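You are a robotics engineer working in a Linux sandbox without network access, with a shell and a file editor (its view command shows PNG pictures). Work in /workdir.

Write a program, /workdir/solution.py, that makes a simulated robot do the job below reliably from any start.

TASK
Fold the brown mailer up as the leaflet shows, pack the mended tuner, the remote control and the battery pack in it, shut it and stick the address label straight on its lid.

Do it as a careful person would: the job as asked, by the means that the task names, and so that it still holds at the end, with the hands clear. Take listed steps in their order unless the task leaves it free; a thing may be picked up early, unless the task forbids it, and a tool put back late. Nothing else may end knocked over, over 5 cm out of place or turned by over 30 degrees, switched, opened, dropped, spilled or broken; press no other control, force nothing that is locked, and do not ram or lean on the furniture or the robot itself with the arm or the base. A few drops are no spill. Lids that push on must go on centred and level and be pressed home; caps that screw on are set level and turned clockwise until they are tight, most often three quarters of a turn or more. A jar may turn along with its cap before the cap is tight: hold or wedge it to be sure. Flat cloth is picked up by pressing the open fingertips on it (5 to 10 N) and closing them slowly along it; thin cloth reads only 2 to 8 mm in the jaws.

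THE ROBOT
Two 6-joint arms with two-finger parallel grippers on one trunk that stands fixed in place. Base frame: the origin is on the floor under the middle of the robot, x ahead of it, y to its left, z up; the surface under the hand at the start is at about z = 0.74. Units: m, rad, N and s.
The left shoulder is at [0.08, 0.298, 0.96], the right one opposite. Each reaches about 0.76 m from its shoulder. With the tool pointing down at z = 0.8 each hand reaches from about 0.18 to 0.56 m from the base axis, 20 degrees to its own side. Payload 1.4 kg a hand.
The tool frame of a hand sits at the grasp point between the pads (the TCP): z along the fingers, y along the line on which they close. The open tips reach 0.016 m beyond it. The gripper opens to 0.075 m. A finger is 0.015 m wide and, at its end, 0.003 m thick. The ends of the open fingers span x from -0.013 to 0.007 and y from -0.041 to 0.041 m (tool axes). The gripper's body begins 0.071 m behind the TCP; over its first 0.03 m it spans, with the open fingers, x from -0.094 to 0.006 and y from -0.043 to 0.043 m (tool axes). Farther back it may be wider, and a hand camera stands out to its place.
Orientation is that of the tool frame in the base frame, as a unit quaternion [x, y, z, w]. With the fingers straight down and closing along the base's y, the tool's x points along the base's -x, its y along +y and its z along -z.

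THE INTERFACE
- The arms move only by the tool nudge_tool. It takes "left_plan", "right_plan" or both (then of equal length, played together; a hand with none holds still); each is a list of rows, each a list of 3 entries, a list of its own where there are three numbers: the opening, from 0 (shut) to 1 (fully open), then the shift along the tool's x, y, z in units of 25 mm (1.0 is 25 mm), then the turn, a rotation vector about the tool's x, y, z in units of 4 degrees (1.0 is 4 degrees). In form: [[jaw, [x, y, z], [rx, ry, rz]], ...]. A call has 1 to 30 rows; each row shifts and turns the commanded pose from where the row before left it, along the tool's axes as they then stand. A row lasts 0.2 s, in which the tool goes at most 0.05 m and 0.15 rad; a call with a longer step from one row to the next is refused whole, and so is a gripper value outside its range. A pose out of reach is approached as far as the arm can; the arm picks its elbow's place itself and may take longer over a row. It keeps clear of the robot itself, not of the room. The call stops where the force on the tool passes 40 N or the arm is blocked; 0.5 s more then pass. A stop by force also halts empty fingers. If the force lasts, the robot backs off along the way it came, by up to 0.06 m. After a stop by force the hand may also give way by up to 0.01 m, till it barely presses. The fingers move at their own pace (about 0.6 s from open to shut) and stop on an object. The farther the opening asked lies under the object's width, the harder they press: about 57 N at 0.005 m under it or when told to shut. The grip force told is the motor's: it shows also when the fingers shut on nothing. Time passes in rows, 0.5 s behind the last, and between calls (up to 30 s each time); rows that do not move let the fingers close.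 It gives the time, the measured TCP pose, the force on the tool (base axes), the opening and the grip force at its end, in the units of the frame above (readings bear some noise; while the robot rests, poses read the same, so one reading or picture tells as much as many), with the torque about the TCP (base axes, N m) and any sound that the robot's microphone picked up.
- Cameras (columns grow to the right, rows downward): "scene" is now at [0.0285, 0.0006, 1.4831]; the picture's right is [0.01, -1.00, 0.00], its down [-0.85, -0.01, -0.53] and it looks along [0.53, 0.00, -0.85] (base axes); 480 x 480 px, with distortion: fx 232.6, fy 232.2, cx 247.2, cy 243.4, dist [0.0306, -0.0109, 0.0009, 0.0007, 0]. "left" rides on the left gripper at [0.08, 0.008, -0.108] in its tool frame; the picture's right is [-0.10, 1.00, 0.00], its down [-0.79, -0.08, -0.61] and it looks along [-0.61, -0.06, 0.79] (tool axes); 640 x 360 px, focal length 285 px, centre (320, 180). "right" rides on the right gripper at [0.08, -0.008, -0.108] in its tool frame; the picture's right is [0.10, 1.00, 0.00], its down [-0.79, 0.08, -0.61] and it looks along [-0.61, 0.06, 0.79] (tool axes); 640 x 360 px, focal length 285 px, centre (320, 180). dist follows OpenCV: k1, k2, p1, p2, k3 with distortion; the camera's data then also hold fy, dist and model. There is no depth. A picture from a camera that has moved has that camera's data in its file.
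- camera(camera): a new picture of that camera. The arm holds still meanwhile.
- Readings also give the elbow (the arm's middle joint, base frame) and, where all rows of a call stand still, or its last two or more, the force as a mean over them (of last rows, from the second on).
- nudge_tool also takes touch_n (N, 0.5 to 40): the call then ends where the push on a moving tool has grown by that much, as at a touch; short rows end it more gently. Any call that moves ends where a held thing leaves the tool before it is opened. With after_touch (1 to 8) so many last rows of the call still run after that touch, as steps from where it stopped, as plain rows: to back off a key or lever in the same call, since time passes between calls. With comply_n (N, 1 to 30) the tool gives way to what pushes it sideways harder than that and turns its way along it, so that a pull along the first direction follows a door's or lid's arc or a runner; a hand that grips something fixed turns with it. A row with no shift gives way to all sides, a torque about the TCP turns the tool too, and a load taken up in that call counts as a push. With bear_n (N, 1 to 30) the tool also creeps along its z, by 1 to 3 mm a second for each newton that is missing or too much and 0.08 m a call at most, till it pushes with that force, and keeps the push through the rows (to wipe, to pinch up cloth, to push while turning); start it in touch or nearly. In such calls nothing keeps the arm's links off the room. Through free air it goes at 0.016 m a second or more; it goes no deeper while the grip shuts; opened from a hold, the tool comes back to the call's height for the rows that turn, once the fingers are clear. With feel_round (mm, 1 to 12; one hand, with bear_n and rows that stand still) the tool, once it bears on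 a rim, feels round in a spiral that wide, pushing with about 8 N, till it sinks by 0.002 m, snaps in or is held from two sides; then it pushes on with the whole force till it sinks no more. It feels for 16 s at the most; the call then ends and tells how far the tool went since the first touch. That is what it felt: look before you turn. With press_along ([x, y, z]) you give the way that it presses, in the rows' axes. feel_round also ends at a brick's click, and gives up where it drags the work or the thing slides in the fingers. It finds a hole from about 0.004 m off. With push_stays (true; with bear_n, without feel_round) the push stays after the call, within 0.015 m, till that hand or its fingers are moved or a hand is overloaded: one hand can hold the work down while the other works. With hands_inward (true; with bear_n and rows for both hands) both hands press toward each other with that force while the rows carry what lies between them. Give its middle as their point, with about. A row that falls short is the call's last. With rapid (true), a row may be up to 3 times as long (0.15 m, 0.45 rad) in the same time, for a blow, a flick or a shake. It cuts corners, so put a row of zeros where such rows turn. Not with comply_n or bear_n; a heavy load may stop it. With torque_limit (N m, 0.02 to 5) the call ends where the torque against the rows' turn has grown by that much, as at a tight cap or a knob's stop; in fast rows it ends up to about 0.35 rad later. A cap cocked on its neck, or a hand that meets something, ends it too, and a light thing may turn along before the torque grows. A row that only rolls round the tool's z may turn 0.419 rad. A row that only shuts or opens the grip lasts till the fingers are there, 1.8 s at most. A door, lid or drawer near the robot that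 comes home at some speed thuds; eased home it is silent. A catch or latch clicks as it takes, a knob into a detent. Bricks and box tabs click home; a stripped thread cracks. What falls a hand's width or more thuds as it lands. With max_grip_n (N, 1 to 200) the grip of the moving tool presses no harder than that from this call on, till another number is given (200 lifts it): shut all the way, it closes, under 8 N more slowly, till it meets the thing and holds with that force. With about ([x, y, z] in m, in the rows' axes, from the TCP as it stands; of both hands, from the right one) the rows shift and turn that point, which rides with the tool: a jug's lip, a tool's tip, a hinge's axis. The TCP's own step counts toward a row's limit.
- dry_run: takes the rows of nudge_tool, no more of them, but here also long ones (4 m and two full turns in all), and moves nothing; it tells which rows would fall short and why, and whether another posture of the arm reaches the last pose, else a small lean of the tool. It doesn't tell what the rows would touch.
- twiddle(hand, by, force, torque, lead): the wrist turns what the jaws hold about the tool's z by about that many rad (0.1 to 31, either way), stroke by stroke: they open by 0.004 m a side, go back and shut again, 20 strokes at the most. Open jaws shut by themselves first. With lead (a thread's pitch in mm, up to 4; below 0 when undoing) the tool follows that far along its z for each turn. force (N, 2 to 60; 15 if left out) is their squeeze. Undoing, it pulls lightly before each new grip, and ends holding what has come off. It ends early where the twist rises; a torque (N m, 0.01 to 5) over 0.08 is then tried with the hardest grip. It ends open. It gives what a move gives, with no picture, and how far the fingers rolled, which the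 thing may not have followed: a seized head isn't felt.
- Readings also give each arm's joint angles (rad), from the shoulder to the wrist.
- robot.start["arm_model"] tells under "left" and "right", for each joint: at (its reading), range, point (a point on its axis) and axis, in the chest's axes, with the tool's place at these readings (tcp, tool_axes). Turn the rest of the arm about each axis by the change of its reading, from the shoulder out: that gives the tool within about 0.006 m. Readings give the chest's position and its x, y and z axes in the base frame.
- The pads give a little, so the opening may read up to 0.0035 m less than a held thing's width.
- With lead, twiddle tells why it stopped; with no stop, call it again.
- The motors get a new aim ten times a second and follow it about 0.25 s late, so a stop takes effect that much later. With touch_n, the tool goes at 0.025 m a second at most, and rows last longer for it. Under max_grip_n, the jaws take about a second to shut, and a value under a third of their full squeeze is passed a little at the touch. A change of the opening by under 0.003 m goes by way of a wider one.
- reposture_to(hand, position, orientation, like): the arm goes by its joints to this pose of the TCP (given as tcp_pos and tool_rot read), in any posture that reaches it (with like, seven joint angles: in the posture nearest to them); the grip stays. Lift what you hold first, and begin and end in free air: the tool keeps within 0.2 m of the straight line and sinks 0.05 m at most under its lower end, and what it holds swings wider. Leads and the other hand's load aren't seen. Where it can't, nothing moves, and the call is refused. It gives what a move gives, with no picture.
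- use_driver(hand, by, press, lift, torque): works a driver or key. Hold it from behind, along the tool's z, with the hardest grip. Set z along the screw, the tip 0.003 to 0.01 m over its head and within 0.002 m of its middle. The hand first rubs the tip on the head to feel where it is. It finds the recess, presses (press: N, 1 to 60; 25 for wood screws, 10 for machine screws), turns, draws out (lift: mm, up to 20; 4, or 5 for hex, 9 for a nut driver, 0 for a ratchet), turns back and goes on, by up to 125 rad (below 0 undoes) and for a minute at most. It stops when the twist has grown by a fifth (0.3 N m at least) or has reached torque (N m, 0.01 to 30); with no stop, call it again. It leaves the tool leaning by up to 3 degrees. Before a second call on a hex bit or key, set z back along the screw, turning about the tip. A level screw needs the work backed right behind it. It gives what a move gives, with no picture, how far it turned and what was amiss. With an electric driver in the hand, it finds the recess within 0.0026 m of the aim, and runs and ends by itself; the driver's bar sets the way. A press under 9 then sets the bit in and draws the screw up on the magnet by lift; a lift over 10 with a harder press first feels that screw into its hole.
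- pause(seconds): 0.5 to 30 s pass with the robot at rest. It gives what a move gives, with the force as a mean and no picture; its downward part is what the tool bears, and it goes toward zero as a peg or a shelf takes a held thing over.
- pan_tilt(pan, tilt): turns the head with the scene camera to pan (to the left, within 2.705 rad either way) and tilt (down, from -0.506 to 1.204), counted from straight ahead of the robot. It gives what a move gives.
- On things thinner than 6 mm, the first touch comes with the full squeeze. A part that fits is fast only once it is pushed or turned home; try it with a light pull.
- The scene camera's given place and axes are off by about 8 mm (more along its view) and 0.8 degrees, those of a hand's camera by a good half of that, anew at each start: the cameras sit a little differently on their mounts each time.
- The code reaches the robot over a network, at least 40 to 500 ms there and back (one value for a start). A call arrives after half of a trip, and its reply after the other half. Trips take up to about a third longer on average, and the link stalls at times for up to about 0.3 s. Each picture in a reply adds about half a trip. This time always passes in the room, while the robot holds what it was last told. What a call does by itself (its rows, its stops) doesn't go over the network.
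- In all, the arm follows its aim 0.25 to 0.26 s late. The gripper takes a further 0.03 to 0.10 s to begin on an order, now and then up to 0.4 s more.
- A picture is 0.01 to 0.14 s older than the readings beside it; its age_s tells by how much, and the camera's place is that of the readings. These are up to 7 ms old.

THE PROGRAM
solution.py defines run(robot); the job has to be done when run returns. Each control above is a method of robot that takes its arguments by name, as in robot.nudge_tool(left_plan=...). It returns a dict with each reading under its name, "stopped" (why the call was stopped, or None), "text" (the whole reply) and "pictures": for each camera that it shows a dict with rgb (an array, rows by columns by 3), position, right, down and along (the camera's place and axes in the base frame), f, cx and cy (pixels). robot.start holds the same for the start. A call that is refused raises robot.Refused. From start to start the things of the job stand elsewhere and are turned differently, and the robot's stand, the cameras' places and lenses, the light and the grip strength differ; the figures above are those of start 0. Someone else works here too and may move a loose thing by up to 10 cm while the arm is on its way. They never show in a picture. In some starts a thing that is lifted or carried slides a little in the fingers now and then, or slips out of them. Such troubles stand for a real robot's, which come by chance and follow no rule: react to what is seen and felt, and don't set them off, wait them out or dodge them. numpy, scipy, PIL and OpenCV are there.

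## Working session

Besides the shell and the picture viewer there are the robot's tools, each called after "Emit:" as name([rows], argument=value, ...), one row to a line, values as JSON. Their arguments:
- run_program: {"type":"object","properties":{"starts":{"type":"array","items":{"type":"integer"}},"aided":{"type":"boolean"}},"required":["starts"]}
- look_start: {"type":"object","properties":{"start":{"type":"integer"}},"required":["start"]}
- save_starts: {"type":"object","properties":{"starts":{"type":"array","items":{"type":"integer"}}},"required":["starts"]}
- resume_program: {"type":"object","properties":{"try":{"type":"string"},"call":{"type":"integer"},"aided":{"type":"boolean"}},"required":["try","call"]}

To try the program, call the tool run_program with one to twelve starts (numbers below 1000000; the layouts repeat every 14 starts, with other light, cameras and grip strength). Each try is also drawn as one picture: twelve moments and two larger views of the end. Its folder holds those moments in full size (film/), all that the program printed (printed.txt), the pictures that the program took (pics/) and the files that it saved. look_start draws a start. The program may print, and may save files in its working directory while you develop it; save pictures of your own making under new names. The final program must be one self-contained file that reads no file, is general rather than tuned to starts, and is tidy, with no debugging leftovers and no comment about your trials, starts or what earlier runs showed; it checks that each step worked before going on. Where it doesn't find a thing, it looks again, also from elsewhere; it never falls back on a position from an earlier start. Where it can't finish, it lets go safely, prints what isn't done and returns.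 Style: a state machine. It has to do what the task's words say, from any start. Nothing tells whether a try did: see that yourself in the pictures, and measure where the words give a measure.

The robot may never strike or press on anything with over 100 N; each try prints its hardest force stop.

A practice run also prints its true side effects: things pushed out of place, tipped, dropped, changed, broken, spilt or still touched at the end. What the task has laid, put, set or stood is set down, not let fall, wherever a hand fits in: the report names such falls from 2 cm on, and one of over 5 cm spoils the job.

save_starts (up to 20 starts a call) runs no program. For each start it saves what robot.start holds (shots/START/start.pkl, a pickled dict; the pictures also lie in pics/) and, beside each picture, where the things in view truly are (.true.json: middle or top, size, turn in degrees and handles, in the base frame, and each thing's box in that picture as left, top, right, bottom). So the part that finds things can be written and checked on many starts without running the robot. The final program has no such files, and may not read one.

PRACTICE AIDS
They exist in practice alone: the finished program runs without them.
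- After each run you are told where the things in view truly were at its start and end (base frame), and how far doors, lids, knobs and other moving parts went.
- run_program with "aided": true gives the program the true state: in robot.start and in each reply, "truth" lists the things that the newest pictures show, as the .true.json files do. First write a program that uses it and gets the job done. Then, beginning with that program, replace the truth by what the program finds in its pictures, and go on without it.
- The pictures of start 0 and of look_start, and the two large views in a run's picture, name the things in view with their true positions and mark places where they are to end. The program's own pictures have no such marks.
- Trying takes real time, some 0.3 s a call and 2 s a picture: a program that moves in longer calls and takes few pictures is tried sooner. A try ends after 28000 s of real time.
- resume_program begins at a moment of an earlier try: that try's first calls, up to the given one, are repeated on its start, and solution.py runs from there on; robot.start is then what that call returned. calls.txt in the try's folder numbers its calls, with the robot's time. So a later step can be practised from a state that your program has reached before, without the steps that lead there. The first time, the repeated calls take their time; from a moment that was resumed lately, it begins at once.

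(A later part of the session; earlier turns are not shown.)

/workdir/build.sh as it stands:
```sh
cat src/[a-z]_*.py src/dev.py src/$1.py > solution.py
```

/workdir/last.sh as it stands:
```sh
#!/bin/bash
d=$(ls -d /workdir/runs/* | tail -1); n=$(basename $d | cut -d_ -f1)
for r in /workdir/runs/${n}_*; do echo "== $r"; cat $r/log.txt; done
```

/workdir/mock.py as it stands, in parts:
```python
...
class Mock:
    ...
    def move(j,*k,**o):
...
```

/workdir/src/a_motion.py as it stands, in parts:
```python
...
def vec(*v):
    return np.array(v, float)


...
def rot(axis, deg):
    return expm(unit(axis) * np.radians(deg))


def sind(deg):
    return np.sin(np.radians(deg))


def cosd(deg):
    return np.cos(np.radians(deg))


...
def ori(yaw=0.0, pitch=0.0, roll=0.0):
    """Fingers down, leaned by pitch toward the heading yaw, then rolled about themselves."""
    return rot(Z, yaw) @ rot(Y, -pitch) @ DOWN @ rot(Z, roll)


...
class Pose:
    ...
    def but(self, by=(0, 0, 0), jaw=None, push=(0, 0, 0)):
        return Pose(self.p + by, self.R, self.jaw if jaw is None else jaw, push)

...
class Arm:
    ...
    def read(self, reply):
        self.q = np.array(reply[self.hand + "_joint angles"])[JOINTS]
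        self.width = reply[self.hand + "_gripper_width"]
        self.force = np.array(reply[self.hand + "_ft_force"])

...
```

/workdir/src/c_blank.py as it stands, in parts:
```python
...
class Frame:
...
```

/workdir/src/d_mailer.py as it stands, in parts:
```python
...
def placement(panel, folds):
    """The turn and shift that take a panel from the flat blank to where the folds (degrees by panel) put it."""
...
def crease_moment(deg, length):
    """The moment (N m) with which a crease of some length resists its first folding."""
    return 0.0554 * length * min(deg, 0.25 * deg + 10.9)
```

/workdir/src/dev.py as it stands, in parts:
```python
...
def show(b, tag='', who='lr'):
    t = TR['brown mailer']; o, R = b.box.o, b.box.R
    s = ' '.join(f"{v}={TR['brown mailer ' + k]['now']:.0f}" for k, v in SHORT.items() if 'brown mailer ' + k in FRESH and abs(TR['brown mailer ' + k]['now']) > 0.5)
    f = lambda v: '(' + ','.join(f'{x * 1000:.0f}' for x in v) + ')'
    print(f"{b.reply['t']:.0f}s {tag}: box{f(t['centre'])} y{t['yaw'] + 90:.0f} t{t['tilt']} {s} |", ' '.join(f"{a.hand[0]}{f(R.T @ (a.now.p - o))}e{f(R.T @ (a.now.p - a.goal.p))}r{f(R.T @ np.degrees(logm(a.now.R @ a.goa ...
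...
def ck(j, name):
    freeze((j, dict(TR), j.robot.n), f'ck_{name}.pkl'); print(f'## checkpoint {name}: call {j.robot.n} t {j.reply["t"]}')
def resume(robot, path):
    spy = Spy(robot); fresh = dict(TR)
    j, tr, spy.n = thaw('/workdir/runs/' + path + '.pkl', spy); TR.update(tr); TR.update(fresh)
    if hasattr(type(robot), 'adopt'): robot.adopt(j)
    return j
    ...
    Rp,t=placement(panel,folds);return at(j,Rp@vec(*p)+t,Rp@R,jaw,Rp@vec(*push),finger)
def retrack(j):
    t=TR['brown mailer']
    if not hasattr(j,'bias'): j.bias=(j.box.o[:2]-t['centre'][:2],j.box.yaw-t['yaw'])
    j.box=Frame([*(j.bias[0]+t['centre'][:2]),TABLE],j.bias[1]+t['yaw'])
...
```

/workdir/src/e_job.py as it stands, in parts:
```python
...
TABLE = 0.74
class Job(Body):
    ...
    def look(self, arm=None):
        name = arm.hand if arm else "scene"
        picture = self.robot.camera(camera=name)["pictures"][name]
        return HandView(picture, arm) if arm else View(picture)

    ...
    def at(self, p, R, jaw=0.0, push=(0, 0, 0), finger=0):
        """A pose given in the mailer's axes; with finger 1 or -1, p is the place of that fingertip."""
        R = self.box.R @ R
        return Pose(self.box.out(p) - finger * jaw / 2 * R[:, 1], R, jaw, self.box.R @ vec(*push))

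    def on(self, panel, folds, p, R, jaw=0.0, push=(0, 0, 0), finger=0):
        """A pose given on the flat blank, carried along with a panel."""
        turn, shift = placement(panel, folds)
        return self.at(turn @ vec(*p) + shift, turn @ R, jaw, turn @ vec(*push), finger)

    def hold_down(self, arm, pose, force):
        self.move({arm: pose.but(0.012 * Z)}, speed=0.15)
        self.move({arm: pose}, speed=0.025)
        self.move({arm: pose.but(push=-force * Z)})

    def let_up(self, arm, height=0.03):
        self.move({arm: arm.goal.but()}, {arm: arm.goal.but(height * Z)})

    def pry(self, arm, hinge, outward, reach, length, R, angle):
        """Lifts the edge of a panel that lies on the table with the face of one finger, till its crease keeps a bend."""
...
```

```bash
cd /workdir
cat > src/exp20.py <<'E'
def wing(j,A,th,lid,ph,al,jaw=0.0,push=(0,0,0),out=0.0,extra=(0,0,0)):
    s=A.side;out-=0.014
    P=j.on(('wing',s),{'back':th,'lid':lid,('wing',s):ph},(0.192+out*sind(al),s*(0.134+out*cosd(al)),0.0015),ori(-s*(90+al),90,-s*90),jaw,push)
    P.push=P.push+j.box.R@vec(*extra);return P
def run(robot):
    j=resume(robot,'033_start12/ck_pried');retrack(j)
    L,R=j.left,j.right
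    Rs=placement(('wing',1),{('wing',1):35})[0]@ori(-65,90,-90);f=-np.sign(Rs[2,1])
    j.move({L:j.at((0.185,0.17,0.007),Rs,0.04,finger=f)},speed=0.08)
    j.move({L:j.at((0.195,0.122,0.009),Rs,0.04,finger=f)},speed=0.05);show(j,'under')
    j.move({L:wing(j,L,0,0,35,-25,0.01)},{L:wing(j,L,0,0,35,-25)},speed=0.03,rest=6,max_grip_n=12);show(j,f'pinch {L.width}')
    j.move(*[{L:wing(j,L,th,min(10,th/3),ph,al,push=(0,0,crease_moment(th,0.2)/0.12))} for th,ph,al in ((15,32,-22),(30,28,-15),(50,22,-5),(70,12,12),(85,5,25),(97,0,30))],speed=0.06);show(j,'up')
    j.move({L:wing(j,L,88,3,0,30,extra=(-1.5,0,-4))},max_grip_n=60,rest=3);show(j,'eased')
    j.let_up(R);show(j,'holder off')
    j.move({R:j.at((-0.03,-0.1,0.08),ori(55,35,30),0.05)},{R:wing(j,R,88,3,0,30,0.05,out=0.06)},speed=0.15);retrack(j)
    j.move({R:wing(j,R,88,3,0,30,0.05)},speed=0.08);j.look();j.look(R)
    j.move({R:wing(j,R,88,3,0,30)},rest=5,max_grip_n=60);show(j,f'both {L.width} {R.width}');ck(j,'both')
    def both(th,lid,extra=(0,0,0)): return {A:wing(j,A,th,lid,0,30,extra=extra) for A in (L,R)}
    j.move(both(82,0));show(j,'easy')
    j.box=Frame([0.45,0,TABLE],0);j.move(both(82,0),speed=0.06);show(j,'moved');retrack(j)
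    for th,lid,ex in ((85,3,(-1.5,0,-5)),(100,8,(-2,0,-5)),(115,10,(-1.5,0,-3.5)),(130,12,(-1,0,-2.5))):
        j.move(both(th,lid,ex),speed=0.06);show(j,f'over{th}')
    j.look()
    for th,lid,ex in ((110,6,(-1,0,-2)),(90,0,(0,0,-1))):
        j.move(both(th,lid,ex),speed=0.06);show(j,f'back{th}')
    j.move({A:A.goal.but(jaw=0.05) for A in (L,R)},rest=4);show(j,'free');ck(j,'back')
E
bash build.sh exp20 && python3 mock.py 12
```

```text
time 48 calls 19
28s both 0.0 0.0 <- rbody:15
42s over130 <- lbody:-3 rbody:9; miss right 0.015 [ 0.16    0.2805  2.9543 -1.03    0.5767
44s back110 <- lbody:14 rbody:12; miss right 0.0083 [ 0.1297  0.0745  2.6391 -0.3159  0.570
```

```bash
cd /workdir && python3 - <<'E'
s=open('src/dev.py').read()
s=s.replace("def retrack(j):\n","def retrack(j):\n    if hasattr(type(j.robot.r),'adopt'): return\n")
open('src/dev.py','w').write(s)
E
bash build.sh exp20 && python3 mock.py 12
```

```text
time 47 calls 19
28s both 0.0 0.0 <- rbody:15
```

Emit:
resume_program(try="033_start12", call=59, aided=true)

```text
start 12: the program ran to its end; ended at 161 s after 22 calls; force stops 0; side effects: parcel right dust is still touched; parcel left dust is still touched; picture: runs/034_start12/film.png
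truly, at the start (base frame, m): brown mailer middle [0.362, -0.005, 0.741], turned -93.0 degrees; mended tuner middle [0.496, 0.295, 0.749], turned -1.0 degrees; brown mailer inside top [0.366, -0.006, 0.743], turned -93.0 degrees; remote control middle [0.332, 0.303, 0.748], turned -89.0 degrees; battery pack middle [0.663, 0.245, 0.748], turned -66.0 degrees; address label middle [0.358, -0.433, 0.815], turned -68.0 degrees; brown mailer left inner wall middle [0.374, 0.213, 0.741], turned to 0.0 degrees (shut 90.0, open 0.0); brown mailer left wall top middle [0.372, 0.174, 0.741], turned to 0.0 degrees (shut 90.0, open 0.0); brown mailer right outer wall middle [0.354, -0.145, 0.741], turned to 0.0 degrees (shut 90.0, open 0.0); brown mailer right front ear middle [0.256, -0.129, 0.741], turned to -0.0 degrees (shut 90.0, open 0.0); brown mailer left outer wall middle [0.37, 0.134, 0.741], turned to 0.0 degrees (shut 90.0, open 0.0); brown mailer right wall top middle [0.352, -0.185, 0.741], turned to 0.0 degrees (shut 90.0, open 0.0); brown mailer front wall middle [0.262, 0.0, 0.741], turned to 0.0 degrees (shut 90.0, open 0.0); brown mailer left front ear middle [0.27, 0.129, 0.741], turned to -0.0 degrees (shut 90.0, open 0.0); brown mailer right inner wall middle [0.35, -0.224, 0.741], turned to 0.0 degrees (shut 90.0, open 0.0); brown mailer right back ear middle [0.454, -0.14, 0.741], turned to 0.0 degrees (shut 90.0, open 0.0)
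truly, at the end (base frame, m): brown mailer middle [0.443, -0.011, 0.741], turned -92.0 degrees; mended tuner middle [0.496, 0.295, 0.749], turned -1.0 degrees; brown mailer inside top [0.447, -0.011, 0.743], turned -92.0 degrees; remote control middle [0.332, 0.303, 0.748], turned -89.0 degrees; battery pack middle [0.663, 0.245, 0.748], turned -66.0 degrees; address label middle [0.358, -0.433, 0.815], turned -68.0 degrees; brown mailer right lid wing middle [0.524, -0.133, 0.876], turned to 0.6 degrees (shut 90.0, open 0.0); brown mailer left lid wing middle [0.527, 0.106, 0.876], turned to 9.0 degrees (shut 90.0, open 0.0); brown mailer right back ear middle [0.51, -0.142, 0.776], turned to -1.1 degrees (shut 90.0, open 0.0); brown mailer left back ear middle [0.517, 0.116, 0.776], turned to -1.1 degrees (shut 90.0, open 0.0); brown mailer lid middle [0.528, -0.014, 0.875], turned to 0.2 degrees (shut 90.0, open 0.0); brown mailer left outer wall middle [0.447, 0.129, 0.742], turned to 0.3 degrees (shut 90.0, open 0.0); brown mailer right outer wall middle [0.439, -0.151, 0.742], turned to 0.0 degrees (shut 90.0, open 0.0); brown mailer left wall top middle [0.448, 0.169, 0.742], turned to 0.0 degrees (shut 90.0, open 0.0); brown mailer right wall top middle [0.438, -0.191, 0.742], turned to -0.0 degrees (shut 90.0, open 0.0); brown mailer left inner wall middle [0.45, 0.208, 0.742], turned to 0.0 degrees (shut 90.0, open 0.0)
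truly, parts that move: brown mailer left inner wall turns from 90 (shut) to 0 (open) degrees: 0 at the start, 0 to 0 on the way, 0 at the end; brown mailer left wall top turns from 90 (shut) to 0 (open) degrees: 0 at the start, 0 to 0 on the way, 0 at the end; brown mailer right outer wall turns from 90 (shut) to 0 (open) degrees: 0 at the start, -0.3 to 0 on the way, 0 at the end; brown mailer right front ear turns from 90 (shut) to 0 (open) degrees: -0 at the start, -0 to -0 on the way, 0 at the end; brown mailer left outer wall turns from 90 (shut) to 0 (open) degrees: 0 at the start, 0 to 1.4 on the way, 0.3 at the end; brown mailer right wall top turns from 90 (shut) to 0 (open) degrees: 0 at the start, 0 to 0 on the way, -0 at the end; brown mailer front wall turns from 90 (shut) to 0 (open) degrees: 0 at the start, 0 to 0.1 on the way, 0.1 at the end; brown mailer left front ear turns from 90 (shut) to 0 (open) degrees: -0 at the start, -0 to 1 on the way, 1 at the end
```

```bash
cd /workdir && bash last.sh
```

```text
== /workdir/runs/034_start12
120s under: box(363,-5,741) y-3 t0 lw=14 | l(195,123,19)e(-0,12,-6)r(0,1,2)F(-5,4,4) r(-15,36,3)e(-5,-4,-1)r(-1,1,0)F(-3,0,21)
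122s pinch 0.0026: box(363,-6,741) y-4 t0 lw=32 | l(198,117,22)e(-0,1,4)r(-2,0,-1)F(-5,0,3) r(-14,35,4)e(-4,-5,-0)r(-1,0,0)F(-3,-1,22)
   !! the right forearm leant on something, up to 5 N
130s up: box(363,-6,741) y-4 t0 B=94 Lid=7 lw=11 | l(43,132,116)e(2,10,-4)r(0,2,2)F(6,4,0) r(-14,36,4)e(-4,-4,-0)r(-1,0,0)F(-3,-0,22)
   !! the right forearm leant on something, up to 7 N
132s eased: box(363,-6,741) y-4 t0 B=86 Lid=4 lw=3 | l(68,131,118)e(2,9,-4)r(2,1,1)F(-1,2,5) r(-14,36,4)e(-4,-4,0)r(-1,0,0)F(-3,-0,21)
135s holder off: box(358,-6,743) y-6 t1 B=86 Lid=5 lfe=1 lo=1 lw=5 | l(67,130,118)e(1,8,-5)r(1,1,1)F(-2,-0,5) r(-9,41,34)e(1,1,0)r(-0,0,0)F(-1,0,-3)
144s both 0.0022 0.0022: box(353,-5,743) y-8 t1 Lid=5 lo=1 lw=6 rw=-1 | l(65,135,118)e(0,6,-4)r(1,1,1)F(-3,1,4) r(64,-123,121)e(-1,-1,-2)r(0,1,-0)F(-0,-0,-0)
## checkpoint both: call 71 t 143.5
145s easy: box(348,-12,744) y-7 t1 B=75 Lid=5 lo=1 lw=3 | l(81,133,116)e(-0,11,-5)r(1,2,1)F(-5,2,-0) r(79,-126,119)e(-1,-4,-2)r(-0,1,-1)F(-4,-1,1)
148s moved: box(439,-8,744) y1 t1 B=74 Lid=6 lo=1 lw=1 rw=1 | l(77,127,116)e(-4,5,-6)r(1,2,1)F(-6,0,-1) r(80,-131,118)e(-1,-9,-3)r(-0,2,-1)F(-7,-0,1)
149s over85: box(434,-6,741) y-2 t0 Lid=6 lw=4 rw=-2 | l(74,134,117)e(2,12,-5)r(2,1,2)F(6,2,5) r(69,-125,114)e(-3,-3,-8)r(-0,1,-0)F(5,-1,2)
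151s over100: box(434,-7,741) y-2 t0 Lid=3 lw=4 rw=-1 | l(33,135,113)e(-4,13,-6)r(0,3,2)F(3,8,6) r(28,-126,112)e(-8,-4,-7)r(-1,3,-1)F(4,-3,4)
153s over115: box(435,-11,741) y-1 t0 lw=3 | l(0,133,100)e(-5,11,-7)r(-0,3,2)F(1,8,3) r(-2,-128,99)e(-8,-6,-8)r(-0,3,-1)F(1,-7,3)
154s over130: box(441,-12,741) y0 t0 lfe=1 lbe=-2 rbe=-2 lw=2 | l(-21,132,79)e(0,10,-8)r(0,2,2)F(2,6,4) r(-23,-130,78)e(-2,-8,-9)r(-0,1,-1)F(1,-7,4)
157s back110: box(444,-11,741) y-1 t0 Lid=-3 lbe=-1 rbe=-1 lw=4 rw=-1 | l(19,129,106)e(1,8,-7)r(1,2,2)F(-4,1,4) r(15,-127,105)e(-3,-5,-9)r(-1,2,-1)F(-3,-0,2)
159s back90: box(445,-12,743) y-1 t1 lbe=-1 rbe=-1 lo=1 lw=3 rw=-1 | l(70,129,119)e(6,7,-3)r(2,-1,1)F(-4,1,3) r(67,-127,119)e(3,-5,-4)r(-1,-0,-0)F(-5,1,2)
160s free: box(443,-11,741) y-2 t0 B=81 lbe=-1 rbe=-1 lw=9 rw=1 | l(68,126,119)e(4,4,-4)r(1,0,1)F(-3,-1,1) r(65,-125,117)e(1,-3,-6)r(-1,0,-0)F(-4,1,0)
## checkpoint back: call 81 t 160.5
```

```bash
cd /workdir
cat > src/exp21.py <<'E'
def run(robot):
    j=resume(robot,'034_start12/ck_back')
    L,R=j.left,j.right
    j.move({A:A.goal.but(-0.06*A.goal.R[:,2]) for A in (L,R)})
    hold=j.at((0.018,0.03,0.004),ori(-80,32))
    Rp=rot(Y,-12)@ori(90,3)
    j.move({L:j.at((-0.01,0.17,0.1),ori(-80,45,-45)),R:j.at((-0.06,-0.17,0.1),ori(80,35,45),0.075)},{L:hold.but(0.03*Z),R:j.at((-0.11,-0.04,0.05),Rp,0.075)},speed=0.2)
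    j.look();retrack(j);show(j,'ready');hold=j.at((0.018,0.03,0.004),ori(-80,32))
    j.hold_down(L,hold,15)
    j.pry(R,vec(-0.064,-0.03,0),-X,0.073,0.2,Rp,35);show(j,'pried');retrack(j);ck(j,'fpried')
    Rs=rot(Y,-30)@ori(90,22)
    def sweep(th,load=1.0,back=0.0):
        ray,n=vec(-cosd(th),0,sind(th)),vec(sind(th),0,cosd(th))
        p=vec(-0.064,-0.03,0.0015)+0.073*ray-0.012*vec(-cosd(max(th,72)),0,sind(max(th,72)))-(0.004+back)*vec(sind(max(th,72)),0,cosd(max(th,72)))
        F=load*crease_moment(th,0.2)/0.065
        return j.at(p,Rs,0,F*n-load*max(0,(60-th)/20)*ray)
    s0=sweep(15,0,0.012);s0.p[2]=TABLE+0.006
    j.move({R:s0.but(0.03*Z)},{R:s0});j.move({R:sweep(15,0.3)},speed=0.04);show(j,'under')
    for th in (30,50,70,90,110,133):
        j.move({R:sweep(th)},speed=0.05);show(j,f'sweep{th}')
    j.look()
    j.move({R:sweep(110,0.5)},{R:sweep(85,0)},{R:sweep(75,0,0.01)},speed=0.06);show(j,'free');j.look();ck(j,'front')
E
bash build.sh exp21 && python3 mock.py 12
```

```text
time 62 calls 29
23s in <- arms:8; arms:20; arms:-1
24s arc6 <- arms:1
27s free <- arms:10
36s in <- arms:11; arms:-1
37s arc12 <- arms:1
39s arc23 <- arms:2; hands 24 plate f- 3/4
41s arc35 <- arms:0; hands 19 plate f- 3/4
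45s pried <- arms:-0; hands 21 plate f- 1/7; arms:14
49s under <- rbody:-11; rbody:4
59s sweep133 <- hands 17 plate plate 3/4
```

```bash
cd /workdir && sed -i 's/(0.018,0.03,0.004),ori(-80,32)/(0.02,0.04,0.004),ori(-85,35)/g; s/ori(90,3)/ori(90,6)/; s/-0.064,-0.03,/-0.064,-0.035,/g; s/rot(Y,-30)/rot(Y,-24)/; s/hold,15)/hold,13)/' src/exp21.py && bash build.sh exp21 && python3 mock.py 12
```

```text
time 61 calls 29
41s arc35 <- hands 23 plate f- 3/4
49s under <- rbody:4; rbody:19
59s sweep133 <- hands 18 plate f- 3/4
61s free <- hands 25 plate f- 1/9
```

Emit:
resume_program(try="034_start12", call=81, aided=true)

```text
start 12: the program crashed; ended at 239 s after 39 calls; force stops 1, the hardest at 40 N; side effects: parcel is still touched; picture: runs/035_start12/film.png
truly, at the start (base frame, m): brown mailer middle [0.362, -0.005, 0.741], turned -93.0 degrees; mended tuner middle [0.496, 0.295, 0.749], turned -1.0 degrees; brown mailer inside top [0.366, -0.006, 0.743], turned -93.0 degrees; remote control middle [0.332, 0.303, 0.748], turned -89.0 degrees; battery pack middle [0.663, 0.245, 0.748], turned -66.0 degrees; address label middle [0.358, -0.433, 0.815], turned -68.0 degrees; brown mailer left inner wall middle [0.374, 0.213, 0.741], turned to 0.0 degrees (shut 90.0, open 0.0); brown mailer left wall top middle [0.372, 0.174, 0.741], turned to 0.0 degrees (shut 90.0, open 0.0); brown mailer right outer wall middle [0.354, -0.145, 0.741], turned to 0.0 degrees (shut 90.0, open 0.0); brown mailer right front ear middle [0.256, -0.129, 0.741], turned to -0.0 degrees (shut 90.0, open 0.0); brown mailer left outer wall middle [0.37, 0.134, 0.741], turned to 0.0 degrees (shut 90.0, open 0.0); brown mailer right wall top middle [0.352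, -0.185, 0.741], turned to 0.0 degrees (shut 90.0, open 0.0); brown mailer front wall middle [0.262, 0.0, 0.741], turned to 0.0 degrees (shut 90.0, open 0.0); brown mailer left front ear middle [0.27, 0.129, 0.741], turned to -0.0 degrees (shut 90.0, open 0.0); brown mailer right inner wall middle [0.35, -0.224, 0.741], turned to 0.0 degrees (shut 90.0, open 0.0); brown mailer right back ear middle [0.454, -0.14, 0.741], turned to 0.0 degrees (shut 90.0, open 0.0)
truly, at the end (base frame, m): brown mailer middle [0.457, -0.017, 0.741], turned -88.0 degrees; mended tuner middle [0.496, 0.295, 0.749], turned -1.0 degrees; brown mailer inside top [0.461, -0.017, 0.743], turned -88.0 degrees; remote control middle [0.332, 0.303, 0.748], turned -89.0 degrees; battery pack middle [0.663, 0.245, 0.748], turned -66.0 degrees; brown mailer front wall middle [0.357, -0.021, 0.742], turned to 0.0 degrees (shut 90.0, open 0.0); brown mailer back wall middle [0.539, -0.014, 0.773], turned to 60.5 degrees (shut 90.0, open 0.0); brown mailer left outer wall middle [0.452, 0.123, 0.741], turned to 0.0 degrees (shut 90.0, open 0.0); brown mailer left back ear middle [0.534, 0.115, 0.772], turned to -1.0 degrees (shut 90.0, open 0.0); brown mailer right front ear middle [0.363, -0.15, 0.742], turned to 0.0 degrees (shut 90.0, open 0.0); brown mailer left wall top middle [0.45, 0.162, 0.742], turned to 0.0 degrees (shut 90.0, open 0.0); brown mailer left front ear middle [0.353, 0.108, 0.742], turned to 0.9 degrees (shut 90.0, open 0.0); brown mailer lid middle [0.587, -0.012, 0.86], turned to 0.4 degrees (shut 90.0, open 0.0); brown mailer left inner wall middle [0.448, 0.202, 0.742], turned to -0.0 degrees (shut 90.0, open 0.0); brown mailer left lid wing middle [0.578, 0.107, 0.862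], turned to 11.0 degrees (shut 90.0, open 0.0); brown mailer right outer wall middle [0.463, -0.157, 0.742], turned to 0.0 degrees (shut 90.0, open 0.0)
truly, parts that move: brown mailer left inner wall turns from 90 (shut) to 0 (open) degrees: 0 at the start, 0 to 0 on the way, -0 at the end; brown mailer left wall top turns from 90 (shut) to 0 (open) degrees: 0 at the start, 0 to 0 on the way, 0 at the end; brown mailer right outer wall turns from 90 (shut) to 0 (open) degrees: 0 at the start, -0.3 to 0 on the way, 0 at the end; brown mailer right front ear turns from 90 (shut) to 0 (open) degrees: -0 at the start, -0 to -0 on the way, 0 at the end; brown mailer left outer wall turns from 90 (shut) to 0 (open) degrees: 0 at the start, 0 to 1.4 on the way, 0 at the end; brown mailer right wall top turns from 90 (shut) to 0 (open) degrees: 0 at the start, 0 to 0 on the way, -0 at the end; brown mailer front wall turns from 90 (shut) to 0 (open) degrees: 0 at the start, 0 to 7.7 on the way, 0 at the end; brown mailer left front ear turns from 90 (shut) to 0 (open) degrees: -0 at the start, -0 to 1 on the way, 0.9 at the end
Traceback (most recent call last):
  File "solution.py", line 741, in run
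    j.pry(R,vec(-0.064,-0.035,0),-X,0.073,0.2,Rp,35);show(j,'pried');retrack(j);ck(j,'fpried')
    ~~~~~^^^^^^^^^^^^^^^^^^^^^^^^^^^^^^^^^^^^^^^^^^^
  File "solution.py", line 657, in pry
    raise Failed("a panel's edge could not be lifted from the table")
<run_path>.Failed: a panel's edge could not be lifted from the table
```

```bash
cd /workdir && bash last.sh
```

```text
== /workdir/runs/035_start12
168s ready: box(438,-14,741) y-4 t0 B=64 lfe=1 lbe=-1 lw=11 | l(17,47,31)e(0,-0,-3)r(-0,0,-0)F(-5,1,1) r(-105,-44,47)e(1,-0,-3)r(-0,0,-0)F(-3,-4,-0)
181s in: box(438,-14,741) y-4 t0 B=64 lfe=1 lbe=-1 lw=11 | r(-97,-36,11)e(3,-1,3)r(-0,-0,-0)F(-6,-2,-2)
182s arc6: box(438,-14,741) y-4 t0 F=2 B=64 lfe=1 lbe=-1 lw=11 | r(-96,-36,14)e(4,-1,-2)r(-0,-0,-0)F(-6,-0,-4)
185s free: box(438,-14,741) y-4 t0 F=1 B=64 lfe=1 lbe=-1 lw=11 | 
193s in: box(438,-14,741) y-4 t0 F=1 B=64 lfe=1 lbe=-1 lw=11 | r(-97,-35,11)e(3,-0,3)r(-0,-1,0)F(-5,-1,-2)
194s arc12: box(439,-14,741) y-3 t0 F=8 B=64 lfe=1 lbe=-1 lw=11 | r(-95,-36,20)e(4,-1,-3)r(-0,-1,-0)F(-4,1,-5)
196s arc23: box(442,-16,741) y-1 t0 B=62 lfe=1 lbe=-1 lw=11 | r(-61,-27,52)e(33,8,15)r(2,-7,-1)F(-0,-0,-1)
197s free: box(442,-16,741) y-1 t0 B=62 lfe=1 lbe=-1 lw=11 | 
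205s in: box(442,-16,741) y-1 t0 B=62 lfe=1 lbe=-1 lw=11 | r(-91,-36,12)e(9,-1,4)r(-0,-1,-0)F(-4,1,-2)
206s arc12: box(442,-16,741) y-1 t0 B=62 lfe=1 lbe=-1 lw=11 | r(-67,-29,36)e(31,6,13)r(1,-6,-1)F(0,0,-2)
208s free: box(442,-16,741) y-1 t0 B=62 lfe=1 lbe=-1 lw=11 | 
215s in: box(442,-16,741) y-1 t0 B=62 lfe=1 lbe=-1 lw=11 | r(-92,-33,12)e(9,2,4)r(1,-2,-0)F(-4,-1,-2)
216s arc6: box(442,-16,741) y-1 t0 B=62 lfe=1 lbe=-1 lw=11 | r(-72,-29,26)e(28,6,10)r(1,-5,-1)F(-1,1,-3)
218s free: box(442,-16,741) y-1 t0 B=62 lfe=1 lbe=-1 lw=11 | 
   !! stopped in row 3 (right hand): the force on the tool passed its limit at 40 N (the readings are from after the stop); the commanded pose is now the measured one
226s in: box(457,-17,741) y2 t0 B=60 lfe=1 lbe=-1 lw=11 | r(-73,-27,18)e(27,8,10)r(2,-6,-1)F(-0,0,-2)
227s arc12: box(457,-17,741) y2 t0 B=60 lfe=1 lbe=-1 lw=11 | r(-66,-26,35)e(33,9,12)r(2,-7,-1)F(-1,-0,-3)
228s free: box(457,-17,741) y2 t0 B=60 lfe=1 lbe=-1 lw=11 | 
236s in: box(457,-17,741) y2 t0 B=60 lfe=1 lbe=-1 lw=11 | r(-74,-25,19)e(26,10,11)r(2,-6,-1)F(-1,1,-2)
237s arc12: box(457,-17,741) y2 t0 B=60 lfe=1 lbe=-1 lw=11 | r(-67,-26,35)e(32,9,12)r(2,-7,-1)F(-1,0,-3)
239s free: box(457,-17,741) y2 t0 B=60 lfe=1 lbe=-1 lw=11 | 
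```

```bash
cd /workdir && ls && wc -l src/*.py dev.py
```

```text
build.sh
clear.py
last.sh
lib.py
mock.py
mont.py
pics
runs
shots
solution.py
src
start0
t_cal.py
t_cal2.py
t_cal3.py
t_cal4.py
t_dry.py
t_rect.py
t_scene.py
v
  243 src/a_motion.py
   43 src/b_cam.py
  215 src/c_blank.py
   50 src/d_mailer.py
   74 src/dev.py
  106 src/e_job.py
   52 src/exp1.py
   29 src/exp10.py
   26 src/exp11.py
   16 src/exp12.py
   15 src/exp13.py
   16 src/exp14.py
   15 src/exp15.py
   28 src/exp16.py
   20 src/exp17.py
   12 src/exp18.py
   21 src/exp19.py
   54 src/exp2.py
   26 src/exp20.py
   22 src/exp21.py
   23 src/exp3.py
   30 src/exp4.py
   37 src/exp5.py
   28 src/exp6.py
   13 src/exp7.py
   32 src/exp8.py
   12 src/exp9.py
   45 src/kin.py
 1303 totalwc: dev.py: No such file or directory
```

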